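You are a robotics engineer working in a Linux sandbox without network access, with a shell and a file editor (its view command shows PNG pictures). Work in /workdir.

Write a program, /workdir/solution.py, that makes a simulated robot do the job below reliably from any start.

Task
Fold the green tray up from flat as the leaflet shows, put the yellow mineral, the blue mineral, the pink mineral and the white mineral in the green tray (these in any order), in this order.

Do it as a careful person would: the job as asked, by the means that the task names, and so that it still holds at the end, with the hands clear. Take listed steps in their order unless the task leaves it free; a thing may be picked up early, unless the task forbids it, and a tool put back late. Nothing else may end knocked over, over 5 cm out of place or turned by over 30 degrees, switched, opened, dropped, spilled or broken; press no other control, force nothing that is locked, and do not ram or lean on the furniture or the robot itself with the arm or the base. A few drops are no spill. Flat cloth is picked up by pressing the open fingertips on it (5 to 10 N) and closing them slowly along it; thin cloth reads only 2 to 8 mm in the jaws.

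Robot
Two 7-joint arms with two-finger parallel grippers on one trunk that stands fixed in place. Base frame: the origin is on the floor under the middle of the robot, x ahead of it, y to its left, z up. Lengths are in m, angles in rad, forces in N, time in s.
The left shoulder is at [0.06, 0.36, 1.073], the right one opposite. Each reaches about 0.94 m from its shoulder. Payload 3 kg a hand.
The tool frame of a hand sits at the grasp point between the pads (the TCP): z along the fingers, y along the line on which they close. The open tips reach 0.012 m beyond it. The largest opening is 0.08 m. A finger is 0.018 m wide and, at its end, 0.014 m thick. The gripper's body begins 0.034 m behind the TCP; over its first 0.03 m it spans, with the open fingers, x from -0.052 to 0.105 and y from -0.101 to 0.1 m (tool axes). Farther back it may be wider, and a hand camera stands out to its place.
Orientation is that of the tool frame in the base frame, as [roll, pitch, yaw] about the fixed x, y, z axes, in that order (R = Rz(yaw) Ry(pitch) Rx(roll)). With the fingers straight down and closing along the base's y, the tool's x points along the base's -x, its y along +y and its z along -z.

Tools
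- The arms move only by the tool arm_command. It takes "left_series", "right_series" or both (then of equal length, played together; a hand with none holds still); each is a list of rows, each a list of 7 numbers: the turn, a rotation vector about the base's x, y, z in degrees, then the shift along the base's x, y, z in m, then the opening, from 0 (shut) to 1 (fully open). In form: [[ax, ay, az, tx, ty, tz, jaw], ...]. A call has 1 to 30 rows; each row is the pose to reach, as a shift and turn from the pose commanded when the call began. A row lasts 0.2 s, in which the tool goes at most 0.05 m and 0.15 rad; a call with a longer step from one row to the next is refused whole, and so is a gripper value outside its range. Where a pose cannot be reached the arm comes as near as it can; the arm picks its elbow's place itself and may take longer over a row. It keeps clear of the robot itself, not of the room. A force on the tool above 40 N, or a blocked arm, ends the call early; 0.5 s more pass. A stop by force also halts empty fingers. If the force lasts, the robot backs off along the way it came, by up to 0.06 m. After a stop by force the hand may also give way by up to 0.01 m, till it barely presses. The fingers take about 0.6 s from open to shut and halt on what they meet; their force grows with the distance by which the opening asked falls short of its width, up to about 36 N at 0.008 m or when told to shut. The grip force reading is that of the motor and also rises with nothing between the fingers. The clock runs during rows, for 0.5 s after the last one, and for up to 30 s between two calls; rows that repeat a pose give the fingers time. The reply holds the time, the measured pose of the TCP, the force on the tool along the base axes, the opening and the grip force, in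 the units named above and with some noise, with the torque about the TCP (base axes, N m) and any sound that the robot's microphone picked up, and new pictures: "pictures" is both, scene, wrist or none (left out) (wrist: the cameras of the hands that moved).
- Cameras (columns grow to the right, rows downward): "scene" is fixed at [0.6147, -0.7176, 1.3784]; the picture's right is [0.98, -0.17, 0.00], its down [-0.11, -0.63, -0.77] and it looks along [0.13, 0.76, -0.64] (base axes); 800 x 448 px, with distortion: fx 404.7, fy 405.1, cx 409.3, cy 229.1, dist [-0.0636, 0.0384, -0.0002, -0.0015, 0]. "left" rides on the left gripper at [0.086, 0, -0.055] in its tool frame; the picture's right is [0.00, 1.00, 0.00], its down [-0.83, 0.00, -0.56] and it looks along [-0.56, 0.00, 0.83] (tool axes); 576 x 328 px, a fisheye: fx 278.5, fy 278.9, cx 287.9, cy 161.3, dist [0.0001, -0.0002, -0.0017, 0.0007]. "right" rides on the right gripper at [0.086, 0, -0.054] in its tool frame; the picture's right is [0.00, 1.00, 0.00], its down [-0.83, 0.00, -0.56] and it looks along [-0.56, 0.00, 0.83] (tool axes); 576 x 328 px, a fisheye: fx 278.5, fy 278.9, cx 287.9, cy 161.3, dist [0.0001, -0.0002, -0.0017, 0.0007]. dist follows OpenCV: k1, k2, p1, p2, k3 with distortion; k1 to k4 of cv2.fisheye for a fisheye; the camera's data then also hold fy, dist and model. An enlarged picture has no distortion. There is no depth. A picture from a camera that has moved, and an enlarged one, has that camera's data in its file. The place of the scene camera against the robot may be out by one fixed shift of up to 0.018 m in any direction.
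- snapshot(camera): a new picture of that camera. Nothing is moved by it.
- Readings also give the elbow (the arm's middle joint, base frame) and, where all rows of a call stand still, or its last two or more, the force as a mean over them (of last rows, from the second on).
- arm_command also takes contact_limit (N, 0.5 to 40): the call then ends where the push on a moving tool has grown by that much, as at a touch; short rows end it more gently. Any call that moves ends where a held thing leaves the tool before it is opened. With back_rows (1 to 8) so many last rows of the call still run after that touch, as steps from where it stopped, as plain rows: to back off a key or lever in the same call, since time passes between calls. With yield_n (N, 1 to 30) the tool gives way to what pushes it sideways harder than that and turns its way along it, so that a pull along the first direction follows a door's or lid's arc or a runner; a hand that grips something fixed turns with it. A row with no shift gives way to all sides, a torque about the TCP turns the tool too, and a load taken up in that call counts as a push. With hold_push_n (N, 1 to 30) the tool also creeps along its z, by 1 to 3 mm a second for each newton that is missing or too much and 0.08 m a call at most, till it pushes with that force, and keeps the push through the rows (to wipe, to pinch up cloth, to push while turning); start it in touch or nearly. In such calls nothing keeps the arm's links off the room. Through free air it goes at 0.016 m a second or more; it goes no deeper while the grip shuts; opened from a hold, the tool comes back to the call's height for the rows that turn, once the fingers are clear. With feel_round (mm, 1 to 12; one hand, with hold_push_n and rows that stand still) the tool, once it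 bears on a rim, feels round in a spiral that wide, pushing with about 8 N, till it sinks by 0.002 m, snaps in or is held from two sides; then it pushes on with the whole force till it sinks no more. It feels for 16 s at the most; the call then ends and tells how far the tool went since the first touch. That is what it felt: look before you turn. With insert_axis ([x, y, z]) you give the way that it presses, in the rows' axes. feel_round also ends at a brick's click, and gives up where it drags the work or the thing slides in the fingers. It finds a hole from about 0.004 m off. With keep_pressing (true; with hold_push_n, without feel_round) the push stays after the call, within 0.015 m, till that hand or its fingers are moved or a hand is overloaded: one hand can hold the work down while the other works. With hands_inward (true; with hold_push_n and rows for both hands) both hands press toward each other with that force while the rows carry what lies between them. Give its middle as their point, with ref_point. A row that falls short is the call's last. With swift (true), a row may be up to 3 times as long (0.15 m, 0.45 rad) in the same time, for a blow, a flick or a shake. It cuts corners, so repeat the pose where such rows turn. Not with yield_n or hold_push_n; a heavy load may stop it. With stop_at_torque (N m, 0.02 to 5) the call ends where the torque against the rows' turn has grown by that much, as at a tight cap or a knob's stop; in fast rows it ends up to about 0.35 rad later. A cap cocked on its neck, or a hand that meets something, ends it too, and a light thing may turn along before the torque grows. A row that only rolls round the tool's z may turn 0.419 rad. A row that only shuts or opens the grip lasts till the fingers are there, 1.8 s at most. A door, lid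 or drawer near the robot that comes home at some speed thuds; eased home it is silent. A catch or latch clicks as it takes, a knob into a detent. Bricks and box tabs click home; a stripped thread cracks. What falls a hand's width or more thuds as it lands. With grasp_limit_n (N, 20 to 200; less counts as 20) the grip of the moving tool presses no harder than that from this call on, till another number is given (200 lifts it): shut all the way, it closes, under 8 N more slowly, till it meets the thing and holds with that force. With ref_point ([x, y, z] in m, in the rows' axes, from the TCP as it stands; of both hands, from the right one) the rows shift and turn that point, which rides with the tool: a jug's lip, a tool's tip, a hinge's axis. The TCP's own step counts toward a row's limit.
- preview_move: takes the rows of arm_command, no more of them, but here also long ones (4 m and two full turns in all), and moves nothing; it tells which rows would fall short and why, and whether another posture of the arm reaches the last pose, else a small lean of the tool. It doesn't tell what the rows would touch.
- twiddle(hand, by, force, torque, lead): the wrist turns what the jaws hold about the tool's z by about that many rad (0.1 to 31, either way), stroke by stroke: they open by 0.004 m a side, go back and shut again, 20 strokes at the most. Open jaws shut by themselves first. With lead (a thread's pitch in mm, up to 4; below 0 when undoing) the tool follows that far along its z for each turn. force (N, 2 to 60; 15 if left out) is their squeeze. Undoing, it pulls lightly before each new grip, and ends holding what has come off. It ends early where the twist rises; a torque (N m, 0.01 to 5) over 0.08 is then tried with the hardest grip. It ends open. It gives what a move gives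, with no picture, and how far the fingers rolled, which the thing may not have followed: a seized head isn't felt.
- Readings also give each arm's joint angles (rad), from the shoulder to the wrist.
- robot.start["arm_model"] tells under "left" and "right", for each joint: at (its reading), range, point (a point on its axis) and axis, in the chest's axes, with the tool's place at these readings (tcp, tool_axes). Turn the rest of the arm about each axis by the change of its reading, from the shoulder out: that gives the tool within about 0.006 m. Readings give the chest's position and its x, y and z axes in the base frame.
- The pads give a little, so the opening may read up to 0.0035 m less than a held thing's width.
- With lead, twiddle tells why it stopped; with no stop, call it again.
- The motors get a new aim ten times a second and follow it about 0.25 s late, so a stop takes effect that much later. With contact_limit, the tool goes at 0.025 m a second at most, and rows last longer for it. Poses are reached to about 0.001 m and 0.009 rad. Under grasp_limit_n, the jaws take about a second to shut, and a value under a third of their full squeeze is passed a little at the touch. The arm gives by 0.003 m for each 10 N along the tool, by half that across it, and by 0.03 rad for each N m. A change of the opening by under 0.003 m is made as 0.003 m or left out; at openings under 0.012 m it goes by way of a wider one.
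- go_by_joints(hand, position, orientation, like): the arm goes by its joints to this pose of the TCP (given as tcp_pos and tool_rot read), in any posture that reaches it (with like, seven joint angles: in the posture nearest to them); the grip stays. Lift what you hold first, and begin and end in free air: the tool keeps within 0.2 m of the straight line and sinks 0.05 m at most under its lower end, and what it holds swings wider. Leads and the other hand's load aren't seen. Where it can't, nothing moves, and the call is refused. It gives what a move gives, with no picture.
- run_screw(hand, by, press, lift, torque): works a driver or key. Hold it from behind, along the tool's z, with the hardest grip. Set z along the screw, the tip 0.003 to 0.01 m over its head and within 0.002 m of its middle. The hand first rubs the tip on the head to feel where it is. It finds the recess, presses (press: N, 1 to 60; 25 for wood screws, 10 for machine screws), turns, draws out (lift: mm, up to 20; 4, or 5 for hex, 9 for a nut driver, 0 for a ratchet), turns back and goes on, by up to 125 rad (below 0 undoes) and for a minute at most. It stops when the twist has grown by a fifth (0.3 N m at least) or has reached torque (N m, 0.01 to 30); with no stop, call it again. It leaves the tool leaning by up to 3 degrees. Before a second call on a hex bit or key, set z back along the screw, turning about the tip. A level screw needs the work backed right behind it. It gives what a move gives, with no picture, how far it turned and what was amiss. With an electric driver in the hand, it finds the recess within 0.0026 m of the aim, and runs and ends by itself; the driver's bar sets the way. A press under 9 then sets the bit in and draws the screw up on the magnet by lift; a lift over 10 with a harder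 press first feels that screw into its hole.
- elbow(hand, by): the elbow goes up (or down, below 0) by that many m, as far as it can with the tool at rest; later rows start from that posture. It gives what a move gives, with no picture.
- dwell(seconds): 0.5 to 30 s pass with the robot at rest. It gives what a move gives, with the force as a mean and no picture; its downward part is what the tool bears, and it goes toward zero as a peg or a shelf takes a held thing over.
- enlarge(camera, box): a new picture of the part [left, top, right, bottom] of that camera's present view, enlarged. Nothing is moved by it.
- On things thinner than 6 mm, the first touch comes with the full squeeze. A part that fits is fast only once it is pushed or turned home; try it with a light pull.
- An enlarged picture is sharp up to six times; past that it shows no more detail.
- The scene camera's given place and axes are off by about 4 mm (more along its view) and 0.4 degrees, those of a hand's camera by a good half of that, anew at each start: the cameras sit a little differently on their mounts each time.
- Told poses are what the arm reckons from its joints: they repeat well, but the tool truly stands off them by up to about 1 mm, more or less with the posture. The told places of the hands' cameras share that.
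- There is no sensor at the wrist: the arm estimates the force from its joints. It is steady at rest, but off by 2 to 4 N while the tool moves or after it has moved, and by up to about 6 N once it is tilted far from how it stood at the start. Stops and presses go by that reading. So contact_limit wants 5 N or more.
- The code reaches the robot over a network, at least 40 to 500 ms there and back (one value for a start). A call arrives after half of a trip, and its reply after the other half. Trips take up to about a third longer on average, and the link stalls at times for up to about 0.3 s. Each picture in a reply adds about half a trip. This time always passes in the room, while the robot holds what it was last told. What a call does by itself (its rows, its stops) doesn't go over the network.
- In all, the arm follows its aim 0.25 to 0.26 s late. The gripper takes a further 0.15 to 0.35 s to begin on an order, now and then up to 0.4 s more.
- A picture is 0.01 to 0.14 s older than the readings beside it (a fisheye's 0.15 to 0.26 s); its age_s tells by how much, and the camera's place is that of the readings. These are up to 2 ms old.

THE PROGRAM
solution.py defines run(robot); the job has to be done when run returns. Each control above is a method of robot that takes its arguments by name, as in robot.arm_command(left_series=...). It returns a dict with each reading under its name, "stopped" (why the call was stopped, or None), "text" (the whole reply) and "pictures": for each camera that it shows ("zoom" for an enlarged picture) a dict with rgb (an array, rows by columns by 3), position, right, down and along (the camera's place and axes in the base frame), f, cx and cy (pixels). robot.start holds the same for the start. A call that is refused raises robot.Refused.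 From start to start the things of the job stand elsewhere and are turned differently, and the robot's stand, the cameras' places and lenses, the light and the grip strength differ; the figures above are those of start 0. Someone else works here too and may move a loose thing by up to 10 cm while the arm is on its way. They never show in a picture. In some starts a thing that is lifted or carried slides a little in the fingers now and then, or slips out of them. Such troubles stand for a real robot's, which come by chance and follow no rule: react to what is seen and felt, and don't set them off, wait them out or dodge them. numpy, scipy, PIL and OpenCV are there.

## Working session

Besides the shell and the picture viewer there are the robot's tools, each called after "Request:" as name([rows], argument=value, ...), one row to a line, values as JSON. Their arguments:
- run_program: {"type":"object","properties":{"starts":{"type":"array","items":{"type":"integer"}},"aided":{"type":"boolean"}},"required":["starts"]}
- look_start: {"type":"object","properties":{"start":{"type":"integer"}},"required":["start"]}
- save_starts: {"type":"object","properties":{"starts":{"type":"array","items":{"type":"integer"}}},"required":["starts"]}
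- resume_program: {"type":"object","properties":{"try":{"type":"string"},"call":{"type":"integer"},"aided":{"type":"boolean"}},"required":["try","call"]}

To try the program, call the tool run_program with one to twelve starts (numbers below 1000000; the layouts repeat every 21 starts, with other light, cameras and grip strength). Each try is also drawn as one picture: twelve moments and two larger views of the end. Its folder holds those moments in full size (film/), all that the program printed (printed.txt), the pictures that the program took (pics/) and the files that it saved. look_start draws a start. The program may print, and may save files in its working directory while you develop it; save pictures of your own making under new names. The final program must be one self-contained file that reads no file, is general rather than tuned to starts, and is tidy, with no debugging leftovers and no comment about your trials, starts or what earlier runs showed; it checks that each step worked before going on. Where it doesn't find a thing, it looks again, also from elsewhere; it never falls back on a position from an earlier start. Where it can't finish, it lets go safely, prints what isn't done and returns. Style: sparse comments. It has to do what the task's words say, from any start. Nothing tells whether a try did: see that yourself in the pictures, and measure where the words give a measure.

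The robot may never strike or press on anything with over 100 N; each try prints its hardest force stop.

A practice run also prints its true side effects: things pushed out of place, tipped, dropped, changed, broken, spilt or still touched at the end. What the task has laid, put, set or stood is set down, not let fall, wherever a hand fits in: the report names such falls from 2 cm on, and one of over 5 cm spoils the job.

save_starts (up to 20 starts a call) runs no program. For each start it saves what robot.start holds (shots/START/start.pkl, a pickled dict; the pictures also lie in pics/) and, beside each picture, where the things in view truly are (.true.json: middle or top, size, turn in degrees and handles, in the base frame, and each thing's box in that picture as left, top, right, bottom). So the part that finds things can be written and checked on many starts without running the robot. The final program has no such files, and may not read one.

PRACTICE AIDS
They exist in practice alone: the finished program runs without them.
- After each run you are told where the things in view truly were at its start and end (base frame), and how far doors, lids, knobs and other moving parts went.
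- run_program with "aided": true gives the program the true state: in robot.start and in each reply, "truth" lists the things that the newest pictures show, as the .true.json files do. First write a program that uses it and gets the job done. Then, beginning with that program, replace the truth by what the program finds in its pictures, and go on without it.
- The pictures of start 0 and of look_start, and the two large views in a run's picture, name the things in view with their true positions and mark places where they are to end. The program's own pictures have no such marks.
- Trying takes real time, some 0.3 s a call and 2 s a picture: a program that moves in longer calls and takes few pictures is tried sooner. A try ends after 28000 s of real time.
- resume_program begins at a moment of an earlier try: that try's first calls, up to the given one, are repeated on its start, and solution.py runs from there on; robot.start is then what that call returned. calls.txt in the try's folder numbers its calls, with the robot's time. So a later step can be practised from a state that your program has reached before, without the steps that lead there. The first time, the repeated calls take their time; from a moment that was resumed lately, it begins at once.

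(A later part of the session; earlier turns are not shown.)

```bash
cd /workdir && cat src/e_fold.py
```

```text
# ---------------------------------------------------------------- folding
# Card springs back, so each crease is bent far past square and held there.

TOE = (-FINGER_HALF, 0, TIP)
HOVER = 0.13
LIFT_V = -0.055
TABS = 2


def standing(tray, u, v, azimuth, lean, gap):
    """Open fingertips stood on the flat card."""
    return hand_at(tray, (u, v, CARD), leaning(azimuth, lean), gap, (FINGER_HALF * (lean > 0), 0, TIP))


def hold_down(arms, side, pose, depth):
    arms.travel({side: [pose.raised(0.06)]})
    arms.reach(side, pose.raised(0.008))
    arms.move({side: [pose.raised(-depth)]}, step=0.004)
    if arms.push(side) < 4 or arms.pose(side).place[2] > pose.place[2] + 0.008:
        raise Setback("the hand does not hold the card flat")


def under_flap(angle, lean, length, reach):
    """Where the toe goes for the finger to bear on a flap's free edge: outward from the hinge, and up."""
    edge = length * heading(angle) + CARD / 2 * ((0, 1) - heading(angle + 90))
    return edge - reach * heading(max(angle, 90 - lean))


def lifting(tray, side, angle, lean, hinge=HALF_U, length=WALL, extra=0):
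    """A shut hand that holds a long wall at an angle; extra makes up for the give of card and arm."""
    reach = np.interp(angle, (0, 50, 120), (0.026 if side == FRONT else 0.011, 0.011, 0.009))
    out, z = under_flap(angle, lean, length, reach)
    cos, sin = heading(angle)
    point = (side * (hinge + out - extra * sin), LIFT_V, z + extra * min(cos, 0))
    return hand_at(tray, point, leaning(90 + 90 * side, lean), 0.008, TOE)


def outward(tray, side, distance):
    return np.array([*heading(tray.yaw), 0]) * side * distance


def drag(arms, tray, goal):
    """Slide the blank under the fingertips. Only on a small panel have they the leverage to turn it, and it lags."""
    after = between(tray, goal, min(1, 50 / (abs(goal.yaw - tray.yaw) + 1)))
    way = [between(tray, after, share) for share in np.linspace(0, 1, 8)]
    poses = [standing(place, 0, HALF_V + OUTER / 2, -90 + 0.4 * (place.yaw - way[4].yaw), 0, OPENING) for place in way]
    arms.step_aside(-1)
    arms.travel({1: [poses[0].raised(HOVER)]})
    hold_down(arms, 1, poses[0], 0.005)
    arms.move({1: [pose.raised(-0.005) for pose in (*poses, poses[-1])] + [poses[-1].raised(0.02)]},
              step=0.008, turn=0.06)
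    return replace(tray, origin=after.origin, yaw=after.yaw)


def crease_back_wall(arms, tray):
    """Pin the back wall and tip the rest of the blank up by the front wall, which overhangs the table."""
    def tipped(angle):
        return lifting(tray, FRONT, angle, np.interp(angle, (10, 45), (25, 42)), -HALF_U, 2 * HALF_U + WALL)

    pin, clear = standing(tray, 0.089, LIFT_V, 180, 8, 0.056), tipped(0).shifted(outward(tray, FRONT, 0.03))
    arms.travel({-1: [pin.raised(HOVER)], 1: [clear.raised(HOVER)]})
    hold_down(arms, -1, pin, 0.008)
    arms.travel({1: [clear.raised(0.05)]})
    arms.reach(1, clear)
    arms.move({1: [tipped(angle) for angle in (*range(0, 56, 5), 58, 58)]}, step=0.012)
    arms.wait(8)
    arms.move({1: [tipped(angle) for angle in range(55, -1, -5)] + [clear]}, step=0.02)
    arms.move({-1: [pin.raised(0.017), pin.raised(0.05).shifted(outward(tray, FRONT, 0.03))]}, step=0.01)
    return tray.folded(WALL_AT[BACK], 28)


def raise_wall(arms, tray, side):
    """One hand holds the floor while the other, from under a long wall, folds it over."""
    def at(angle):
        lean = 25 if side == FRONT else np.interp(angle, (30, 90), (3, 25))
        return lifting(tray, side, angle, lean, extra=np.interp(angle, (30, 60, 136), (0, 0.003, 0.009)))

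    def holding(u):
        return standing(tray, -side * u, -0.005, 90 - 90 * side, 8 if side == FRONT else 5, 0.056)

    worker, holder = -side, side
    first = int(max(tray.wall(side) - 5, 0 if side == FRONT else 20))
    near, far = holding(0.005), holding(0.035 if side == FRONT else 0.03)
    clear = at(first).shifted(outward(tray, side, 0.03 if side == FRONT else 0.015))
    arms.travel({worker: [clear.raised(HOVER)], holder: [near.raised(HOVER)]})
    hold_down(arms, holder, near, 0.008)
    arms.travel({worker: [clear.raised(0.05)]})
    arms.reach(worker, clear)
    # The first bend needs the holder near the crease, the rest needs it out of the way.
    arms.move({worker: [at(angle) for angle in (*range(first, 90, 5), 90, 90, 75, 60, 45, 35)]}, step=0.008)
    arms.move({holder: [near.raised(0.012), far.raised(0.012), far.raised(-0.008)]}, step=0.005)
    arms.move({worker: [at(angle) for angle in (*range(40, 136, 5), 136)]}, step=0.008)
    arms.wait(10)
    arms.move({worker: [lifting(tray, side, angle, 25) for angle in range(130, 59, -10)]}, step=0.01)
    arms.move({hand: [arms.aim[hand].raised(0.06)] for hand in SIDES}, step=0.02)
    return tray.folded([WALL_AT[side], EAR_AT[side, 1], EAR_AT[side, -1]], (84, -7, -7))


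def pinching(tray, v, azimuth, gap):
    """Jaws either side of the upper part of the front wall."""
    cos, sin = heading(tray.wall(FRONT))
    point = (-HALF_U - 0.038 * cos, v, CARD / 2 + 0.038 * sin)
    return hand_at(tray, point, rot("y", tray.wall(FRONT) - 90) @ leaning(azimuth), gap, (0, 0, 0))


def pinch(arms, side, pose):
    arms.travel({side: [pose.backed(0.07), pose.backed(0.03)]})
    arms.reach(side, pose)
    if not 0.001 < arms.grip(side, 0) < 0.007:
        raise Setback("the jaws missed the wall")


def unpinch(arms, side, pose):
    arms.grip(side, pose.gap)
    arms.move({side: [pose.backed(0.07)]}, step=0.02)


def carry(arms, tray, goal):
    after = replace(tray, origin=goal.origin, yaw=goal.yaw)
    start, end = (pinching(place, 0, -90, 0.032) for place in (tray, after))
    arms.step_aside(-1)
    arms.travel({1: [start.backed(HOVER)]})
    pinch(arms, 1, start)
    arms.move({1: [start.opened(0).raised(0.012), end.opened(0).raised(0.012)]}, step=0.012, turn=0.08)
    arms.move({1: [end.opened(0)]}, step=0.005)
    unpinch(arms, 1, end)
    return after


def fold_ears(arms, tray, end, sides):
    """Swing the ears at one end in, with the other hand holding the floor."""
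    def at(side, angle, clearance=0, z=0.026):
        c, s = heading(tray.wall(side))
        up, inward, along = np.array([side * c, 0, s]), np.array([-side * s, 0, c]), np.array([0, end, 0])
        cos, sin = heading(angle)
        ear, outside = cos * along + sin * inward, sin * along - cos * inward
        stand_off = CARD / 2 + 0.013 * abs(outside[0]) + FINGER_HALF * abs(outside[1]) + clearance
        point = np.array([side * HALF_U, end * EAR_V, 0]) + 0.03 * up + 0.034 * ear + stand_off * outside
        return hand_at(tray, (*point[:2], z), leaning(-90 * end, 12), 0)

    hold = standing(tray, 0, -end * 0.045, 90 * end, 0, 0.068)
    arms.travel({end: [at(sides[0], 0, 0.018, HOVER)], -end: [hold.raised(HOVER).shifted((0, -end * 0.06, 0))]})
    hold_down(arms, -end, hold, 0.009)
    for side in sides:
        arms.travel({end: [at(side, 0, 0.018, 0.075)]})
        arms.reach(end, at(side, 0, 0.018))
        arms.move({end: [at(side, angle) for angle in (*range(0, 150, 10), 150)]}, step=0.008)
        arms.wait(10)
        arms.move({end: [at(side, angle) for angle in range(140, 59, -20)] + [at(side, 60, 0, 0.075)]}, step=0.015)
    arms.move({-end: [hold.raised(0.06)]}, step=0.02)
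    return tray.folded([EAR_AT[side, end] for side in sides], 88)


def crease_end(arms, tray, end):
    """Lift the tray, slip a finger under an end flap, and set the tray down so that the flap stays up."""
    def at(angle, rise=0, away=0):
        out, z = under_flap(angle, 20, OUTER + RIM + INNER - np.interp(angle, (0, 30), (0, 0.002)), 0.016)
        return hand_at(tray, (0, end * (HALF_V + out + away), z + rise), leaning(-90 * end, 20), 0, TOE)

    lift, shares = 0.035, np.linspace(0, 1, 8)[1:]
    grip = pinching(tray, -end * 0.02, 90 * end, 0.032)
    shut = grip.opened(0)
    arms.travel({end: [at(0, HOVER, 0.025)], -end: [grip.backed(0.1)]})
    pinch(arms, -end, grip)
    arms.move({-end: [shut.raised(lift)], end: [at(0, 0.06, 0.025)]}, step=0.015)
    arms.move({end: [at(0, lift, 0.02), at(0, lift)]}, step=0.01)
    arms.move({-end: [shut.raised(lift - (lift + 0.002) * share) for share in shares],
               end: [at(30 * share, lift * (1 - share)) for share in shares]}, step=0.01)
    arms.move({end: [at(angle) for angle in range(35, 76, 5)]}, step=0.01)
    arms.wait(5)
    arms.move({end: [at(angle) for angle in range(65, 14, -10)] + [at(15, 0.01, 0.02), at(15, 0.1, 0.02)]}, step=0.02)
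    unpinch(arms, -end, grip)
    return tray.folded(END_AT[end], (35, 8, 1))


def forking(tray, end, v, z, lean, gap):
    """Jaws that close along the tray, with the inner jaw's tip at v and z."""
    return hand_at(tray, (0, end * v, z), rot("x", -end * lean) @ DOWN, gap, (0, -end * gap / 2, TIP))


def rolling_way(tray, end):
    """The back of the inner jaw lifts the flap by its edge, bends it over the ears and comes to lie on top."""
    def under(angle, away=0):
        out, z = under_flap(angle, 20, OUTER + RIM + INNER, 0.012) + FINGER_THICK * heading(-20)
        return forking(tray, end, HALF_V + out + away, z, 20, 0.04)

    def over(outer, inner, lean):
        point = ((HALF_V, CARD / 2) + 0.048 * heading(outer) + 0.006 * heading((outer + inner) / 2)
                 + 0.031 * heading(inner) + CARD / 2 * heading(inner - 90))
        return forking(tray, end, *(point + 0.012 * heading(-lean) * ramp(inner + lean, 180, 150)), lean, 0.04)

    first = int(min(tray.end(end)[0], 45))
    slopes = ((65, 92, 20), (80, 115, 20), (88, 135, 25), (91, 155, 25), (91, 175, 25), (91, 190, 22))
    return [[under(first, 0.02)], [under(angle) for angle in range(first, 61, 5)], *([over(*at)] for at in slopes)]


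def gathering_way(tray, end):
    """Wide jaws take in an end that has been rolled and has sprung open; the outer jaw stands it up."""
    def at(v, z, gap):
        return forking(tray, end, *((v, z) - gap * heading(-27)), 27, gap)

    outer = HALF_V + OUTER * heading(tray.end(end)[0])[0] + 0.01
    return [[at(outer, 0.028, OPENING)], [at(HALF_V, 0.034, OPENING)], [at(HALF_V, 0.034, 0.06)], [at(HALF_V, 0.032, 0.042)]]


def roll_end(arms, tray, end):
    """Roll an end flap over the ears and down inside, with the other hand holding the floor."""
    (start,), *way = (gathering_way if sum(tray.end(end)[1:]) > 85 else rolling_way)(tray, end)
    hold = standing(tray, 0, -end * 0.055, 90 * end, 0, 0.068)
    arms.travel({end: [start.raised(0.07)], -end: [hold.raised(HOVER)]})
    hold_down(arms, -end, hold, 0.006)
    arms.reach(end, start)
    for poses in way:
        with suppress(LostHold):
            arms.move({end: poses}, step=0.008)
        if arms.push(end) > 20:
            raise Setback("the flap does not give")
    arms.move({-end: [hold.raised(0.06), hold.raised(HOVER).shifted((0, -end * 0.095, 0))]}, step=0.02)
    for z, lean, gap in ((0.036, 12, 0.036), (0.026, 3, 0.032)):
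        tuck(arms, tray, end, z, gap, lean)
    return latch_end(arms, tray, end)


def tuck(arms, tray, end, z, gap, lean=0):
    """Straddle an end wall with the outer jaw against it; the card shifting in the jaws does no harm."""
    width = max(gap, 0.011)
    pose = forking(tray, end, HALF_V + CARD / 2 - width * heading(lean)[0], z, lean, width).opened(gap)
    with suppress(LostHold):
        arms.move({end: [pose] * 3}, step=0.004)
    return arms.gap(end)


def latch_end(arms, tray, end):
    """Squeeze the rolled end till its tabs are over their slots, and let the palm press them home as the jaws ease."""
    before = arms.clicks
    for z, gap in ((0.022, 0.025), (0.013, 0.025), (0.012, 0.018)):
        tuck(arms, tray, end, z, gap)
    for _ in range(5):
        thickness = tuck(arms, tray, end, 0.012, 0)
        tuck(arms, tray, end, 0.012, thickness + 0.0035)
        if thickness < 0.0115:
            break
    else:
        raise Setback("the inner wall is stuck")
    for depth in (0.001, 0.001, 0.002, 0.003, 0.004, 0.004):
        home = arms.clicks >= before + TABS
        for z, gap in ((0.005, arms.aim[end].gap), (0.005, 0), (0, 0), (0, 0.0135)):
            tuck(arms, tray, end, z - depth, gap)
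        if home:
            break
    tuck(arms, tray, end, 0.02, 0.02)
    arms.move({end: [arms.aim[end].opened(0.035)] * 2 + [arms.aim[end].opened(0.035).raised(0.06)]}, step=0.02)
    return tray.folded(END_AT[end], 90)


def press_end(arms, tray, end):
    """Come down astride an end that is rolled in but has not clicked home."""
    astride = forking(tray, end, HALF_V - 0.026, 0.026, 0, 0.036)
    arms.step_aside(-end)
    arms.travel({end: [astride.raised(0.06)]})
    arms.reach(end, astride)
    return latch_end(arms, tray, end)
```

```bash
cd /workdir && cat src/f_minerals.py src/g_job.py src/z_debug.py
```

```text
# ---------------------------------------------------------------- handling minerals

EASY_REACH = 0.785
GRIP_HEIGHT, CARRY_HEIGHT = 0.0055, 0.065

# Places in the tray: the middle pair, then the ends, where the jaws lie across the tray.
PLACES = ((0.027, 0), (-0.027, 0), (0, 0.05), (0, -0.05))


def gripping(arms, side, place, azimuth):
    """Open jaws either side of a mineral's base; toward a far one the hand leans, and takes its near part."""
    stretch = arms.stretch(side, place)
    lean = np.interp(stretch, (EASY_REACH, 0.82, 0.845, 0.865), (0, 10, 18, 21))
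    short = np.interp(stretch, (0.84, 0.865), (0, 0.007))
    height = GRIP_HEIGHT + lean / 21 * 0.001
    return hand_at(Frame(place, azimuth), (-short, 0, height), leaning(0, lean), 0.066)


def pick_up(arms, side, grip):
    arms.travel({side: [grip.raised(0.05)]}, step=0.02)
    arms.reach(side, grip)
    if not 0.028 < arms.grip(side, 0) < 0.046:
        raise Setback("the jaws have not got its base")


def set_down(arms, side, pose, height):
    """Carry the held mineral at a height above pose, and lower it till it stands."""
    here = arms.aim[side]
    arms.move({side: [here.raised(pose.place[2] + height - here.place[2])]}, step=0.012)
    arms.travel({side: [pose.raised(height)]}, step=0.025, turn=0.12)
    if arms.gap(side) < 0.025:
        raise LostHold("it slipped out")
    arms.move({side: [pose.raised(-0.001)]}, step=0.005, contact_limit=7)
    if arms.pose(side).place[2] > pose.place[2] + 0.012:
        raise Setback("something is in the way")


def release(arms, side):
    arms.grip(side, arms.gap(side) + 0.012)
    arms.move({side: [arms.aim[side].raised(0.07)]}, step=0.015)


def move_mineral(arms, side, base, azimuth, goal, height=CARRY_HEIGHT):
    """Stand a mineral at the goal, or back where it was if that does not work out."""
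    grip = gripping(arms, side, base.origin, azimuth)
    pick_up(arms, side, grip)
    turn = rot("z", goal.yaw - azimuth)
    try:
        set_down(arms, side, Pose(goal.origin + turn @ (grip.place - base.origin), turn @ grip.axes, 0), height)
    except LostHold:
        raise
    except Setback:
        set_down(arms, side, grip.opened(0), height)
        raise
    release(arms, side)


# ---------------------------------------------------------------- the job

# Boxes in the tray frame (u from, u to, half of v) that card and hands need to themselves.
BLANK_ROOM = ((-0.112, 0.112, 0.147), (-0.064, 0.064, 0.196))
WALL_ROOM = ((0, 0.23, 0.12),)
END_ROOM = ((-0.12, 0.12, 0.21), (-0.05, 0.05, 0.34))

# Shifts of both cameras, for further looks.
VANTAGES = ((0, 0), (0.12, 0), (0.1, 0.1), (-0.08, -0.08))


def distance_to(points, frame, boxes):
    u, v, _ = np.moveaxis(frame.local(points), -1, 0)
    return np.min([np.hypot(np.maximum(np.maximum(low - u, u - high), 0), np.maximum(abs(v) - half, 0))
                   for low, high, half in boxes], axis=0)


class Job:
    """Looks, does the first thing that is not yet done, and looks again."""

    def __init__(self, robot):
        self.arms = Arms(robot)
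        self.mounts = dict.fromkeys(SIDES, np.zeros(6))
        self.table = self.tray = None
        self.views, self.minerals = [], {}
        self.clicks, self.attempts, self.setbacks = Counter(), Counter(), 0

    # Looking

    def view(self, side):
        return View(self.arms.picture(side), self.mounts[side])

    def survey(self, vantage):
        """Both hands go up and look down on the table."""
        arms, (ahead, apart) = self.arms, vantage
        routes = {}
        for side in SIDES:
            eye = (0.51 + ahead, -0.03 + side * (0.21 + apart), arms.shoulder[side][2] + 0.05)
            end = camera_at(eye, 0, 65)
            routes[side] = [arms.aim[side].raised(np.clip(end.place[2] - 0.15 - arms.aim[side].place[2], 0, 0.1)), end]
        arms.travel(routes, pictures="wrist")
        views = {side: self.view(side) for side in SIDES}
        if not any(vantage):
            arms.spread_elbows()
        return views

    def inspect_ends(self, tray):
        """Ears and end walls show best from above the ends."""
        self.arms.travel({side: [camera_on(tray.point((0, 0.08 * side, 0)), -90 * side, 0.33)] for side in SIDES},
                         pictures="wrist")
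        return [self.view(side) for side in SIDES]

    def look(self, expected):
        """Find the tray and all four minerals, from other vantages too if need be."""
        close = self.inspect_ends(expected) if is_near(expected, self.bench_station(), 0.04, 20) else []
        self.views, tray, minerals = list(close), None, {}
        for vantage in VANTAGES:
            views = list(self.survey(vantage).values())
            self.views += views
            minerals = {**find_minerals(views + close, self.table), **minerals}
            tray = tray or fit_tray(views + close, expected, minerals.values())
            if tray and len(minerals) == len(COLOURS):
                if close and is_near(tray, expected, 0.02, 10):
                    tray = fit_tray(close, replace(tray, folds=expected.folds), minerals.values(), (0,)) or tray
                self.tray, self.minerals = tray, minerals
                return
        lost = [f"the {colour} mineral" for colour in COLOURS if colour not in minerals] + ["the tray"] * (not tray)
        raise GiveUp(f"cannot find {' or '.join(lost)}")

    def feel_height(self, blank):
        """The table's height, from a touch on the blank."""
        pose = standing(blank, -0.02, 0, 0, 0, 0.056)
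        self.arms.travel({-1: [pose.raised(HOVER)]})
        self.arms.travel({-1: [pose.raised(0.02)]}, step=0.012)
        if not self.arms.move({-1: [pose.raised(-0.025)]}, step=0.002, contact_limit=6):
            raise Setback("the blank is not where it was seen")
        height = self.arms.pose(-1).place[2] - TIP - CARD
        self.arms.move({-1: [pose.raised(0.05)]}, step=0.02)
        return height

    def get_bearings(self, vantage):
        """Measure the table, and each camera against the blank."""
        rough = find_blank(list(self.survey(vantage).values()))
        if rough is None:
            raise Setback("the blank is not to be seen")
        rough = replace(rough, origin=np.array([*rough.origin[:2], self.feel_height(rough)]))
        views = self.survey(vantage)
        blank = fit_tray(list(views.values()), rough)
        if blank is None or not is_near(blank, rough, 0.02, 10):
            raise Setback("the blank has moved")
        pictures = {side: [views[side].picture] for side in SIDES}
        for side in SIDES:
            for azimuth, distance in ((-80 * side, 0.33), (20 * side, 0.27)):
                self.arms.travel({side: [camera_on(blank.origin, azimuth, distance)],
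                                  -side: [camera_at(views[-side].eye, 0, 65)]}, pictures="wrist")
                pictures[side].append(self.arms.picture(side))
        self.mounts = calibrate(pictures, blank)
        self.table = find_table({side: View(pictures[side][0], self.mounts[side]) for side in SIDES}, blank.origin)
        return blank

    # Where the work is done

    def station(self, depth, offset, yaw):
        middle = np.clip((self.table.left + self.table.right) / 2, -0.06, 0.06)
        return Frame(np.array([self.table.front + depth, middle + offset, self.table.top]), yaw)

    def edge_station(self):
        """Here a corner of the front wall overhangs the table, and the arms are side by side across the blank."""
        return self.station(0.066, 0.026, -50)

    def bench_station(self):
        return self.station(0.1, 0, 0)

    def walls_stand(self):
        tray = self.tray
        return min(tray.wall(FRONT), tray.wall(BACK)) > 70 or max(tray.end(end)[0] for end in SIDES) > 20

    def room(self, points):
        """How far points are from all that the rest of the folding will sweep."""
        tray, edge, bench = self.tray, self.edge_station(), self.bench_station()
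        legs, stages = [(tray, bench)], [(bench, END_ROOM)]
        if not self.walls_stand():
            legs, stages = [(tray, edge), (edge, bench)], [(edge, WALL_ROOM), *stages]
        stages += [(between(*leg, share), BLANK_ROOM) for leg in legs for share in np.linspace(0, 1, 8)]
        return np.min([distance_to(points, frame, boxes) for frame, boxes in stages], axis=0)

    # Minerals

    def hand_for(self, place):
        return min(SIDES, key=lambda side: self.arms.stretch(side, place))

    def others(self, colour):
        return np.array([place for other, place in self.minerals.items() if other != colour])

    def in_tray(self, colour):
        u, v, _ = self.tray.local(self.minerals[colour])
        return abs(u) < HALF_U - 0.01 and abs(v) < HALF_V - 0.015

    def is_far(self, colour):
        return self.arms.stretch(self.hand_for(self.minerals[colour]), self.minerals[colour]) > EASY_REACH + 0.005

    def take_aim(self, colour):
        """Look at a mineral from just above it; the hand, its base, and the best way to turn the jaws."""
        place = self.minerals[colour]
        side = self.hand_for(place)
        self.arms.step_aside(-side)
        for _ in range(3):
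            above = gripping(self.arms, side, place, (0, 20, -20)[self.setbacks % 3]).opened(OPENING).raised(0.085)
            self.arms.travel({side: [above.raised(0.04), above]}, pictures="wrist")
            seen = find_minerals([self.view(side)], self.table).get(colour)
            if seen is None or np.linalg.norm(seen - place) > 0.13:
                break
            if np.linalg.norm(seen - place) < 0.03:
                base = fit_base(self.view(side), colour, seen)
                return side, base, self.jaw_azimuth(colour, side, base)
            place = seen
        raise Setback("it is not where it was seen")

    def jaw_azimuth(self, colour, side, base):
        """Square to the base if there is room for the fingers; far out, the hand must keep clear of the leaflet."""
        def cost(azimuth):
            fingers = Frame(base.origin, azimuth).point([(0, 0.043, 0), (0, -0.043, 0)])
            free = np.linalg.norm(fingers[:, None] - self.others(colour), axis=2).min() - 0.02
            free = min(free, distance_to(fingers, self.tray, ((-0.065, 0.065, 0.097),)).min())
            far = base.origin[0] > self.table.front + 0.24
            return (3000 * max(0.022 - free, 0) + abs(wrap(azimuth - base.yaw, 90))
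                    + 0.05 * abs(azimuth) + 2 * far * max(abs(azimuth) - 25, 0))

        return min(np.arange(-90, 91, 2.0), key=cost)

    def park(self, colour):
        """Stand a mineral on bare table, in easy reach and out of the way."""
        side, base, azimuth = self.take_aim(colour)
        table = self.table
        grid = Grid((table.front, table.right), (table.front + 0.29, table.left), table.top, 0.005)
        apart = np.linalg.norm(grid.points[:, :, None] - self.others(colour), axis=3).min(axis=2)
        stretch = self.arms.stretch(side, grid.points)
        score = np.minimum(np.minimum(self.room(grid.points) - 0.03, apart - 0.06), 0.025)
        score -= 0.02 * np.linalg.norm(grid.points - base.origin, axis=2)
        score[~table.holds(grid.points, 0.04) | (stretch > EASY_REACH - 0.015) | (grid.points[..., 1] * side < -0.1)] = -1
        best = np.unravel_index(score.argmax(), score.shape)
        if score[best] < -0.01:
            raise GiveUp(f"there is no free place for the {colour} mineral")
        way = np.linspace(base.origin, grid.points[best], 20)
        clear = np.linalg.norm(way[:, None] - self.others(colour), axis=2).min() > 0.07 and self.tray.folds.max() < 12
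        move_mineral(self.arms, side, base, azimuth, Frame(way[-1], 0), 0.018 if clear else CARRY_HEIGHT)
        return self.tray

    def stow(self, colour):
        """Stand a mineral on a free place in the tray."""
        side, base, azimuth = self.take_aim(colour)
        tray = self.tray
        places = [np.array([u, side * v, CARD]) for u, v in PLACES]
        apart = [np.linalg.norm((tray.point(place) - self.others(colour))[:, :2], axis=1).min() for place in places]
        place = places[int(np.argmax(np.minimum(apart, 0.035)))]
        move_mineral(self.arms, side, base, azimuth, Frame(tray.point(place), tray.yaw - 90 * side * (place[1] != 0)))
        return tray

    # Folding

    def close_end(self, end, method):
        before = self.arms.clicks
        try:
            return method(self.arms, self.tray, end)
        finally:
            self.clicks[end] += self.arms.clicks - before

    def is_closed(self, end):
        outer, rim, inner = self.tray.end(end)
        return outer > 78 and outer + rim + inner > 250

    def folding_step(self):
        """The next step of the leaflet, as what is to be done and how; None once the tray stands."""
        arms, tray = self.arms, self.tray
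        if not self.walls_stand():
            edge = self.edge_station()
            if max(tray.wall(FRONT), tray.wall(BACK)) < 12 and not is_near(tray, edge, 0.008, 4):
                return "slide the blank to the table's edge", lambda: drag(arms, tray, edge)
            if tray.wall(BACK) < 18:
                return "crease the back wall", lambda: crease_back_wall(arms, tray)
            if tray.wall(FRONT) <= 70:
                return "raise the front wall", lambda: raise_wall(arms, tray, FRONT)
            return "raise the back wall", lambda: raise_wall(arms, tray, BACK)
        open_ends = [end for end in SIDES if not self.is_closed(end)]
        if open_ends and not is_near(tray, self.bench_station(), 0.03, 8):
            return "set the tray square on the table", lambda: carry(arms, tray, self.bench_station())
        for end in open_ends:
            sides = [side for side in (FRONT, BACK) if tray.ear(side, end) < 65]
            if sides and tray.end(end)[0] < 10:
                return f"fold the {HAND[end]} ears in", lambda: fold_ears(arms, tray, end, sides)
        for end in SIDES:
            if tray.end(end)[0] < 22:
                return f"crease the {HAND[end]} end", lambda: crease_end(arms, tray, end)
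            if end in open_ends:
                return f"roll the {HAND[end]} end in", lambda: self.close_end(end, roll_end)
            pressing = f"press the {HAND[end]} end home"
            if self.clicks[end] < TABS and self.attempts[pressing] < 2:
                return pressing, lambda: self.close_end(end, press_end)
        return None

    def next_step(self):
        folding = self.folding_step()
        for colour in sorted(COLOURS, key=lambda colour: not self.is_far(colour)):
            if self.is_far(colour) or folding and self.room(self.minerals[colour]) < 0.025:
                return f"move the {colour} mineral aside", lambda: self.park(colour)
        if folding:
            return folding
        for colour in COLOURS:
            if not self.in_tray(colour):
                return f"put the {colour} mineral in the tray", lambda: self.stow(colour)
        return None

    def let_go(self):
        """Ease the jaws open and draw the fingers out the way they point."""
        arms = self.arms
        for side in SIDES:
            pose = arms.pose(side)
            if pose.place[2] < arms.shoulder[side][2] - 0.15:
                if arms.aim[side].gap == 0 and pose.gap > 0.025:
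                    with suppress(Setback):
                        arms.move({side: [arms.aim[side].raised(-0.08)]}, step=0.005, contact_limit=7)
                with suppress(Setback):
                    arms.grip(side, min(pose.gap + 0.015, OPENING))
                with suppress(Setback):
                    arms.move({side: [arms.aim[side].backed(0.06)]}, step=0.012)

    def begin(self):
        for vantage in VANTAGES:
            try:
                return self.look(self.get_bearings(vantage))
            except Setback as trouble:
                print(f"While getting its bearings: {trouble}.")
                self.let_go()
        raise GiveUp("cannot find the blank on the table")

    def work(self):
        self.begin()
        while step := self.next_step():
            name, action = step
            self.attempts[name] += 1
            if self.attempts[name] > (12 if name.startswith("slide") else 4):
                raise GiveUp(f"cannot {name}")
            try:
                expected = action()
            except Setback as trouble:
                print(f"Trying to {name}: {trouble}.")
                expected, self.setbacks = self.tray, self.setbacks + 1
                self.let_go()
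            self.look(expected)


def run(robot):
    job = Job(robot)
    try:
        job.work()
        print("The tray is folded and holds all four minerals.")
    except (GiveUp, Setback, robot.Refused) as reason:
        job.let_go()
        print(f"Not done: {reason}.")


# ---- development logging (not part of the final program)
import pickle, time as _time, traceback
_LAST = {}; _AIMS = []; _LOG = open('log.txt', 'w'); _TR = {}; _POSES = []; _STEP = ['start']; _LOOKS = []; _JOINTS = []
_FOLD = ['front wall', 'back wall', 'left front ear', 'left back ear', 'right front ear', 'right back ear', 'left outer wall', 'left wall top', 'left inner wall', 'right outer wall', 'right wall top', 'right inner wall']
def _log(*a): print(*a, file=_LOG); _LOG.flush()
def _upd(r):
    if r.get('truth'):
        for k in _FOLD: _TR.pop(k, None)
    for t in r.get('truth') or []: _TR[t['name'].replace('green tray', '').strip() or 'tray'] = t
    _LAST.update(_TR)
def _folds(): return ' '.join('%3.0f' % _TR[n]['now'] if n in _TR else '  -' for n in _FOLD)
class _Robot:
    def __init__(s, r): s.r = r; s.start = r.start; s.Refused = r.Refused; s.n = _RESUME['call'] if _RESUME else 0; _upd(r.start)
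    def patch(s):
        s.start = dict(s.start); s.start.setdefault('arm_model', {HAND[k]: {'point': [[0.06, 0.36 * k, 0]]} for k in SIDES}); return s
    def __getattr__(s, name):
        def call(**k):
            r = getattr(s.r, name)(**k); _upd(r); s.n += 1
            if 'time' in r and 'left_tcp_pos' in r:
                _JOINTS.append((s.n, r['left_joint angles'], r['right_joint angles'], r['left_elbow'], r['right_elbow']))
                o = '    #%d t=%.0f %s' % (s.n, r['time'], name[:5])
                for h in ('left', 'right'):
                    if h + '_series' in k: o += ' %s%d z=%.1f F=%.0f,%.0f,%.0f g=%.1f' % (h[0].upper(), len(k[h + '_series']), r[h + '_tcp_pos'][2] * 1e3 - 752, *r[h + '_wrist_force'], r[h + '_finger_gap'] * 1e3)
                    elif np.linalg.norm(r[h + '_wrist_force']) > 6: o += ' (%s %.0f)' % (h[0].upper(), np.linalg.norm(r[h + '_wrist_force']))
                x = [l for l in r['text'].split('\n') if not l.startswith(('time', 'left_', 'right_', 'chest', 'left joints', 'right joints', 'picture', 'stops so far'))]
                t = _TR.get('tray')
                _log(o, '|', _folds() if t else '', '@%.3f,%.3f,%.0f t%s' % (*t['centre'][:2], t['yaw'] + 90, t['tilt']) if t else '', ' / '.join(x).replace('hand out of reach, approached as far as the arm can', 'REACH').replace('the force on the tool ', '')[:120])
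            return r
        return call
_rows = Arms.rows
def _rows2(s, *a):
    for row in _rows(s, *a):
        j = _JOB[0]
        if j.tray is not None: _POSES.append((_STEP[0], j.tray.origin, j.tray.yaw, {k: (p.place, p.axes, p.gap) for k, p in row.items()}))
        yield row
Arms.rows = _rows2
_look = Job.look
def _look2(s, expected):
    t0 = _time.process_time()
    try: _look(s, expected)
    finally: _LOOKS.append(dict(step=_STEP[0], call=s.arms.robot.n, expected=(expected.origin, expected.yaw, expected.folds), truth=dict(_TR), last=dict(_LAST), sums=[int(v.picture['rgb'].sum()) for v in s.views], mounts=s.mounts, clicks=dict(s.clicks), table=tuple(s.table.__dict__.values())))
    T = s.tray; t = _TR.get('tray')
    o = 'LOOK views=%d cpu=%.1f %.4f,%.4f,%.1f est %s' % (len(s.views), _time.process_time() - t0, *T.origin[:2], T.yaw, ' '.join('%3.0f' % a for a in T.folds))
    if t:
        o += '\n     err %.1f,%.1f,%.1f true %s' % (*((T.origin - t['centre'])[:2] * 1e3), wrap(T.yaw - t['yaw'] - 90, 180), _folds())
        o += '  ' + ' '.join('%s(%.3f,%.3f|%.0f t%s)' % (c[0], *s.minerals[c][:2], np.linalg.norm((s.minerals[c] - _TR[c + ' mineral']['centre'])[:2]) * 1e3, _TR[c + ' mineral']['tilt']) for c in COLOURS if c + ' mineral' in _TR)
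    else: o += '  ' + ' '.join('%s(%.3f,%.3f)' % (c[0], *s.minerals[c][:2]) for c in COLOURS)
    _log(o)
Job.look = _look2
_next = Job.next_step
def _next2(s):
    if _STEP[0] == 'start': _log('TABLE', s.table, {k: np.round(v * [1e3, 1e3, 1e3, 1, 1, 1], 2).tolist() for k, v in s.mounts.items()})
    r = _next(s); _STEP[0] = r[0] if r else 'done'; _log('STEP', _STEP[0], 'after call', s.arms.robot.n, dict(s.clicks))
    if r and any(r[0].startswith(x) for x in _STOP): raise GiveUp('debug stop')
    return r
Job.next_step = _next2
_aim = Job.take_aim
def _aim2(s, colour):
    side, base, az = _aim(s, colour); m = _TR.get(colour + ' mineral')
    _log('AIM', colour, side, np.round(base.origin, 4), base.yaw, az, *([np.round((base.origin - m['centre'])[:2] * 1e3, 1), wrap(base.yaw - m['yaw'], 90)] if m else []))
    _AIMS.append(dict(colour=colour, side=side, sum=int(s.arms.picture(side)['rgb'].sum()), mount=s.mounts[side], truth=m, base=(base.origin, base.yaw), table=tuple(s.table.__dict__.values())))
    return side, base, az
Job.take_aim = _aim2
_JOB = [None]; _init = Job.__init__
def _init2(s, robot): _init(s, robot); _JOB[0] = s
Job.__init__ = _init2
_STOP = []
_run = run
def run(robot):
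    try: _run(_Robot(robot).patch())
    except Exception: _log(traceback.format_exc()); raise
    finally: pickle.dump((_POSES, _LOOKS, _JOINTS, _AIMS), open('dump.pkl', 'wb'))

_RESUME = None
_begin = Job.begin
def _begin2(s):
    if not _RESUME: return _begin(s)
    s.mounts = {k: np.array(v) for k, v in _RESUME['mounts'].items()}; s.table = Table(*_RESUME['table']); _STEP[0] = 'resumed'
    s.clicks.update(_RESUME.get('clicks', {}))
    o, y, f = _RESUME['expected']; s.look(Tray(np.array(o), y, np.array(f)))
Job.begin = _begin2
```

```bash
cd /workdir && cat src/b_vision.py src/c_find.py
```

```text
# ---------------------------------------------------------------- pictures

class View:
    """A hand camera's picture; mount corrects the camera's told place and axes."""

    def __init__(self, picture, mount=np.zeros(6)):
        self.picture = picture
        axes = np.array([picture["right"], picture["down"], picture["along"]], float)
        self.eye = np.asarray(picture["position"], float) + mount[:3] @ axes
        self.axes = rot("xyz", mount[3:]) @ axes

    def sample(self, points, image=None):
        """The image at a grid of points, and which of them are in sight."""
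        picture = self.picture
        x, y, z = np.moveaxis((points - self.eye) @ self.axes.T, -1, 0)
        radius = np.hypot(x, y) + 1e-9
        angle = np.arctan2(radius, z)
        scale = angle * np.polyval([*picture["dist"][3::-1], 1], angle ** 2) / radius
        column = (picture["cx"] + picture["f"] * x * scale).astype(np.float32)
        row = (picture["cy"] + picture["fy"] * y * scale).astype(np.float32)
        height, width = picture["rgb"].shape[:2]
        fingers = (y * scale > 0.23) & ((abs(x * scale) > 0.28) | (y * scale > 0.5))
        seen = (angle < 1.02) & (column > 1) & (row > 1) & (column < width - 2) & (row < height - 2) & ~fingers
        image = picture["rgb"].astype(np.float32) if image is None else image
        return cv2.remap(image, column, row, cv2.INTER_LINEAR), seen


class Grid:
    """A level raster; rows run along x and columns along y."""

    def __init__(self, low, high, z, cell):
        self.low, self.z, self.cell = np.asarray(low, float), z, cell
        x, y = np.meshgrid(*(np.arange(a, b, cell) for a, b in zip(low, high)), indexing="ij")
        self.points = np.dstack([x, y, np.full_like(x, z)])

    def cast(self, eye, points):
        """Where points appear on the raster from eye, as column and row."""
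        hit = eye + (points - eye) * (self.z - eye[2]) / (points[..., 2:] - eye[2])
        return ((hit[..., :2] - self.low) / self.cell)[..., ::-1]


def blur(image, sigma):
    return cv2.GaussianBlur(image.astype(np.float32), (0, 0), sigma)


def greenness(rgb):
    """The share of each pixel that is green card; its outline lies midway between the colours on either side."""
    r, g, b = np.moveaxis(blur(rgb, 0.8), -1, 0)
    card = cv2.medianBlur((g - np.maximum(r, 0.85 * b) > 0.17 * g + 2).astype(np.uint8), 3)
    window = cv2.getStructuringElement(cv2.MORPH_ELLIPSE, (7, 7))
    low, high = cv2.erode(g - r, window), cv2.dilate(g - r, window)
    share = np.clip(2 * (g - r - low) / (high - low + 1e-3) - 0.5, 0, 1)
    border = cv2.morphologyEx(card, cv2.MORPH_GRADIENT, np.ones((5, 5), np.uint8)) > 0
    return np.where(border, share, card).astype(np.float32)


def least_squares(residual, start, mean, spread, steps, rounds):
    """Gauss-Newton with finite differences and a normal prior on each unknown."""
    def stacked(x):
        return np.concatenate([residual(x), (x - mean) / spread])

    x, r = start, stacked(start)
    for _ in range(rounds):
        slope = np.array([stacked(x + step) - stacked(x - step) for step in np.diag(steps)]).T / 2
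        move = -np.linalg.solve(slope.T @ slope, slope.T @ r) * steps
        trials = [(x + move * gain, stacked(x + move * gain)) for gain in (0.5, 1, 2)]
        best, best_r = min(trials, key=lambda trial: trial[1] @ trial[1])
        if best_r @ best_r > 0.999 * (r @ r):
            break
        x, r = best, best_r
    return x


# ---------------------------------------------------------------- the tray as seen

WALL_AT = {FRONT: 0, BACK: 1}
EAR_AT = {(FRONT, 1): 2, (BACK, 1): 3, (FRONT, -1): 4, (BACK, -1): 5}
END_AT = {1: slice(6, 9), -1: slice(9, 12)}
END_SHAPES = ((0, 0, 0), (15, 5, 1), (35, 8, 1), (55, 12, 5), (52, 30, 10), (52, 51, 59), (90, 90, 90))


@dataclass(frozen=True)
class Tray(Frame):
    """The card's place and the angles of its twelve creases, 0 when flat."""
    folds: np.ndarray

    def wall(self, side):
        return self.folds[WALL_AT[side]]

    def ear(self, side, end):
        return self.folds[EAR_AT[side, end]]

    def end(self, end):
        return self.folds[END_AT[end]]

    def folded(self, where, angles):
        folds = self.folds.copy()
        folds[where] = angles
        return replace(self, folds=folds)

    def panels(self):
        """Outline, normal and bare upper edge of each panel, in the tray frame."""
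        u, v, z = np.eye(3)
        reach_u, reach_v = HALF_U + CARD / 2, HALF_V + CARD / 2
        corners = np.array([(-1, -1, 0), (1, -1, 0), (1, 1, 0), (-1, 1, 0)])
        panels = [(corners * (reach_u, reach_v, 0) + z * CARD / 2, z, None)]
        for side in SIDES:
            c, s = heading(self.wall(side))
            hinge, up, inward = side * HALF_U * u + z * CARD / 2, side * c * u + s * z, c * z - side * s * u
            outline = hinge + np.array([(0, -EAR_V), (WALL, -EAR_V), (WALL, EAR_V), (0, EAR_V)]) @ [up, v]
            panels.append((outline, inward, outline[1:3] if s > 0.5 else None))
            for end in SIDES:
                c, e = heading(self.ear(side, end))
                outline = hinge + end * EAR_V * v + EAR @ [up, end * c * v + e * inward]
                bare = s > 0.5 and self.end(end)[0] < 80
                panels.append((outline, c * inward - end * e * v, outline[1:4] if bare else None))
        for end in SIDES:
            hinge = end * HALF_V * v + z * CARD / 2
            sizes = ((OUTER, 0.0638, 0.0638), (RIM, 0.0597, 0.0597), (INNER, 0.0597, 0.057))
            for (length, near, far), angle in zip(sizes, np.cumsum(self.end(end))):
                c, s = heading(angle)
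                along = end * c * v + s * z
                outline = hinge + np.array([(0, -near), (length, -far), (length, far), (0, near)]) @ [along, u]
                panels.append((outline, c * z - end * s * v, None))
                hinge = hinge + length * along
        return panels

    def draw(self, grid, eye):
        """The share of each cell that looks green from eye."""
        fine = 4
        rows, columns = grid.points.shape[:2]
        canvas = np.zeros((rows * fine, columns * fine), np.uint8)
        turn, local_eye = rot("z", self.yaw).T, self.local(eye)
        faces, strips = [], []
        for outline, normal, edge in self.panels():
            half = normal * CARD / 2
            faces.append(outline + half * np.sign((local_eye - outline[0]) @ normal))
            if edge is not None:
                strips.append(np.vstack([edge + half, edge[::-1] - half]))
        slots = [SLOT * (side, end, 1) for side, end in EAR_AT]
        for shapes, value in ((faces[:1], 255), (slots, 0), (faces[1:], 255), (strips, 0)):
            for shape in shapes:
                cells = (grid.cast(eye, self.origin + shape @ turn) + 0.5) * fine - 0.5
                cv2.fillPoly(canvas, [np.round(cells * 16).astype(np.int32)], value, shift=4)
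        return cv2.resize(canvas, (columns, rows), interpolation=cv2.INTER_AREA).astype(np.float32) / 255


def around(tray, reach=0.25, cell=0.002):
    return Grid(tray.origin[:2] - reach, tray.origin[:2] + reach, tray.origin[2] + CARD, cell)


def steepness(view, grid):
    rays = grid.points - view.eye
    return (rays[..., 2] ** 2 / np.sum(rays ** 2, axis=2)).astype(np.float32)


def green_map(view, green, grid):
    """The eye, the green on the grid, and a weight that favours steep lines of sight."""
    cells, seen = view.sample(grid.points, green)
    return view.eye, cells, seen * steepness(view, grid)


def green_maps(views, grid, minerals=()):
    maps = [green_map(view, greenness(view.picture["rgb"]), grid) for view in views]
    for (eye, _, seen), place in product(maps, minerals):
        for z in (0.005, 0.025):
            middle = np.round(grid.cast(eye, place + (0, 0, z))).astype(int)
            cv2.circle(seen, middle.tolist(), round(0.028 / grid.cell), 0, -1)
    return maps


def mismatch(tray, grid, maps, sigma):
    step = max(1, int(sigma))
    return np.concatenate([blur((tray.draw(grid, eye) - green) * seen, sigma)[::step, ::step].ravel() * step
                           for eye, green, seen in maps])


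def search_tray(views, tray, turns):
    """The best coarse place for the tray as it is folded, within 0.2 m."""
    near, wide = around(tray, 0.24, 0.005), around(tray, 0.44, 0.005)
    votes = [(eye, ((2 * green - 1) * seen).astype(np.float32)) for eye, green, seen in green_maps(views, wide)]
    found = []
    for turn in turns:
        trial = replace(tray, yaw=tray.yaw + turn)
        score = sum(cv2.matchTemplate(vote, trial.draw(near, eye), cv2.TM_CCORR) for eye, vote in votes)
        shift = wide.low + np.array(np.unravel_index(score.argmax(), score.shape)) * wide.cell - near.low
        found.append((score.max(), replace(trial, origin=trial.origin + [*shift, 0])))
    return max(found, key=lambda pair: pair[0])[1]


def choose_folds(tray, grid, maps):
    """Try each crease at the angles at which card comes to rest."""
    options = [(at, (0, 24, 45, 65, 84)) for at in WALL_AT.values()]
    options += [(at, END_SHAPES) for at in END_AT.values()]
    options += [(EAR_AT[side, end], (-7, 25, 50, 72, 92, 110)) for side, end in EAR_AT if tray.wall(side) > 45]
    for where, angles in options:
        trials = [tray] + [tray.folded(where, angle) for angle in angles]
        costs = [np.sum(mismatch(trial, grid, maps, 1) ** 2) for trial in trials]
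        costs[0] -= 3
        tray = trials[int(np.argmin(costs))]
    return tray


def refine_tray(tray, grid, maps, sigma):
    loose = np.flatnonzero(tray.folds)

    def unpack(x):
        return replace(tray.folded(loose, x[3:]), origin=np.array([x[0], x[1], tray.origin[2]]), yaw=x[2])

    start = np.array([*tray.origin[:2], tray.yaw, *tray.folds[loose]])
    spread = np.array([1, 1, 100] + [6] * len(loose))
    steps = np.array([0.0005, 0.0005, 0.2] + [1] * len(loose)) * sigma
    return unpack(least_squares(lambda x: mismatch(unpack(x), grid, maps, sigma), start, start, spread, steps, 6))


def fit_tray(views, expected, minerals=(), turns=range(-40, 41, 8)):
    """The tray's place and folds, or None where the pictures do not bear the model out."""
    tray = search_tray(views, expected, turns)
    grid = around(tray)
    maps = green_maps(views, grid, minerals)
    for sigma in (3, 1):
        tray = refine_tray(choose_folds(tray, grid, maps), grid, maps, sigma)
    drawn = [(tray.draw(grid, eye) * seen, green) for eye, green, seen in maps]
    area = sum(shape.sum() for shape, _ in drawn)
    agreed = sum((shape * green).sum() for shape, green in drawn)
    return tray if area * grid.cell ** 2 > 0.01 and agreed > 0.7 * area else None


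def calibrate(pictures, blank):
    """Each hand camera's offset on its mount, from pictures of the flat blank taken from several sides."""
    grid = around(blank)
    greens = {side: [greenness(picture["rgb"]) for picture in pictures[side]] for side in SIDES}

    def residual(x):
        trial = replace(blank, origin=np.array([x[0], x[1], blank.origin[2]]), yaw=x[2])
        maps = [green_map(View(picture, mount), green, grid) for side, mount in zip(SIDES, x[3:].reshape(2, 6))
                for picture, green in zip(pictures[side], greens[side])]
        return mismatch(trial, grid, maps, 1)

    start = np.array([*blank.origin[:2], blank.yaw] + [0] * 12)
    spread = np.array([1, 1, 100] + ([0.002, 0.002, 0.004] + [0.15] * 3) * 2)
    steps = np.array([0.0005, 0.0005, 0.2] + ([0.0005] * 3 + [0.1] * 3) * 2)
    return dict(zip(SIDES, least_squares(residual, start, start, spread, steps, 3)[3:].reshape(2, 6)))


# ---------------------------------------------------------------- the table and the minerals as seen

@dataclass(frozen=True)
class Table:
    top: float
    front: float
    right: float
    left: float

    def holds(self, points, margin):
        x, y = points[..., 0], points[..., 1]
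        return (x > self.front + margin) & (y > self.right + margin) & (y < self.left - margin)


def ramp(value, zero, one):
    return np.clip((value - zero) / (one - zero), 0, 1)


def ring_mean(image, grid, inner, outer):
    reach = int(outer / grid.cell) + 1
    radius = np.hypot(*np.mgrid[-reach:reach + 1, -reach:reach + 1]) * grid.cell
    kernel = ((radius >= inner) & (radius <= outer)).astype(np.float32)
    return cv2.filter2D(image.astype(np.float32), -1, kernel / kernel.sum())


def find_blank(views):
    """The flat blank, at the height at which two views agree on its green."""
    greens = [greenness(view.picture["rgb"]) for view in views]

    def shared(z):
        grid = Grid((0.35, -0.5), (1.0, 0.5), z, 0.005)
        (_, a, seen_a), (_, b, seen_b) = (green_map(view, green, grid) for view, green in zip(views, greens))
        both = (seen_a > 0) & (seen_b > 0)
        return np.sum(a * b * both) / (np.sum(np.maximum(a, b) * both) + 100), grid, a * b * both

    _, grid, green = max((shared(z) for z in np.arange(0.6, 0.9, 0.003)), key=lambda found: found[0])
    middle = grid.points[np.unravel_index(blur(green, 12).argmax(), green.shape)] - (0, 0, CARD)
    return fit_tray(views, Tray(middle, 0, np.zeros(12)), turns=range(-88, 90, 8))


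def find_edge(view, start, outward, half):
    """Where the table top ends: at the first strong line met on the way out from start."""
    way = start + np.arange(0.1, 0.6, 0.002)[:, None] * outward
    rgb, seen = view.sample(way[:, None] + np.arange(-half, half, 0.002)[:, None] * np.cross(outward, (0, 0, 1)))
    tone = np.log(rgb + 12)
    both = seen[4:] & seen[:-4]
    change = np.ma.median(np.ma.masked_array(tone[4:] - tone[:-4], np.dstack([~both] * 3)), axis=1)
    strength = abs(change.filled(0)).max(axis=1) * (both.mean(axis=1) > 0.4)
    first = np.argmax(strength > 0.15)
    if strength[first] <= 0.15:
        raise Setback("an edge of the table is not to be seen")
    return way[2 + first + strength[first:first + 5].argmax()]


def find_table(views, middle):
    x, y, _ = np.eye(3)
    front = np.mean([find_edge(views[side], middle, -x, 0.3)[0] for side in SIDES])
    left, right = (find_edge(views[side], middle, side * y, 0.12)[1] for side in SIDES)
    return Table(middle[2], front, right, left)


def crystal_colours(rgb):
    """For each mineral, how far each pixel has its colour."""
    r, g, b = np.moveaxis(blur(np.log(rgb + 4), 1), -1, 0)
    return {"yellow": ramp(g - b - 1.3 * abs(r - g), 0.25, 0.55) * ramp(r - g, -0.15, 0),
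            "blue": ramp(b - g, 0.12, 0.35) * ramp(r - g, 0.35, 0.2),
            "pink": ramp(r - g - 1.5 * np.maximum(g - b, 0), 0.3, 0.55),
            "white": ramp(np.hypot(r - g - 0.07, g - b - 0.07), 0.26, 0.14) * ramp(g, 2.9, 3.5)}


def facets(rgb, grid):
    """How far edges of all directions meet round each cell, as they do in crystals but not in glare."""
    tone = blur(np.log(rgb[..., 1] + 12), 0.6)
    across, down = cv2.Sobel(tone, -1, 1, 0) / 8, cv2.Sobel(tone, -1, 0, 1) / 8
    size = across ** 2 + down ** 2 + 0.1 ** 2
    found = 1
    for ring in ((0, 0.014), (0.014, 0.028)):
        aa, dd, ad = (ring_mean(part / size, grid, *ring) for part in (across ** 2, down ** 2, across * down))
        found = found * np.maximum(aa + dd - np.hypot(aa - dd, 2 * ad), 0)
    return np.sqrt(found)


def find_minerals(views, table):
    """The rough place of each mineral that is in sight."""
    grid = Grid((table.front, table.right), (table.front + 0.5, table.left), table.top + 0.02, 0.002)
    scores, weights = dict.fromkeys(COLOURS, 0), 0.01
    for view in views:
        rgb, seen = view.sample(grid.points)
        weight = (ring_mean(seen, grid, 0, 0.022) > 0.95) * steepness(view, grid) ** 2
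        weights = weights + weight
        for colour, match in crystal_colours(rgb).items():
            if colour == "white":
                score = 1.7 * ring_mean(match, grid, 0, 0.014) ** 2 * facets(rgb, grid)
            else:
                score = ring_mean(match, grid, 0, 0.018) - ring_mean(match, grid, 0.03, 0.045)
            scores[colour] = scores[colour] + weight * score
    found, free = {}, table.holds(grid.points, 0.015)
    for colour in COLOURS:
        score = blur(scores[colour] / weights, 2) * free
        best = np.unravel_index(score.argmax(), score.shape)
        if score[best] > 0.4:
            found[colour] = np.array([*grid.points[best][:2], table.top])
            free &= np.linalg.norm(grid.points - grid.points[best], axis=2) > 0.03
    return found


def fit_base(view, colour, place):
    """The place and turn of a mineral's black base, from a close look."""
    wide, near = (Grid(place[:2] - reach, place[:2] + reach, place[2] + BASE_HEIGHT, 0.0007) for reach in (0.07, 0.05))
    rgb, seen = view.sample(wide.points)

    def outline(points):
        canvas = np.zeros(near.points.shape[:2], np.float32)
        hull = cv2.convexHull(np.round(near.cast(view.eye, points) * 16).astype(np.int32))
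        return cv2.fillConvexPoly(canvas, hull, 1, shift=4)

    dome = outline(place + [(*heading(a) * radius, z) for a in range(0, 360, 15) for radius, z in DOME])
    crystals = cv2.matchTemplate(crystal_colours(rgb)[colour], blur(dome, 2) - blur(dome, 6), cv2.TM_CCORR)
    crystals = crystals / np.maximum(blur(dome, 2) - blur(dome, 6), 0).sum()
    warmth = np.log(np.maximum(blur(rgb[..., 0] - 0.6 * rgb[..., 2], 1), 0) + 5)
    unlabelled = cv2.morphologyEx(warmth, cv2.MORPH_OPEN, np.ones((9, 9), np.uint8))
    contrast = np.tanh((blur(unlabelled, 4) - unlabelled) / 0.3) * seen
    box = np.array(list(product((-BASE_HALF, BASE_HALF), (-BASE_HALF, BASE_HALF), (0, BASE_HEIGHT))))
    found = []
    for yaw in range(-45, 45, 3):
        base = outline(Frame(place, yaw).point(box))
        rim = (blur(base, 1) - blur(base, 4)) * (blur(dome, 1.5) < 0.2)
        score = cv2.matchTemplate(contrast.astype(np.float32), rim, cv2.TM_CCORR) / 120 + crystals
        shift = wide.low + np.array(np.unravel_index(score.argmax(), score.shape)) * wide.cell - near.low
        found.append((score.max(), Frame(place + [*shift, 0], yaw)))
    return max(found, key=lambda pair: pair[0])[1]
```

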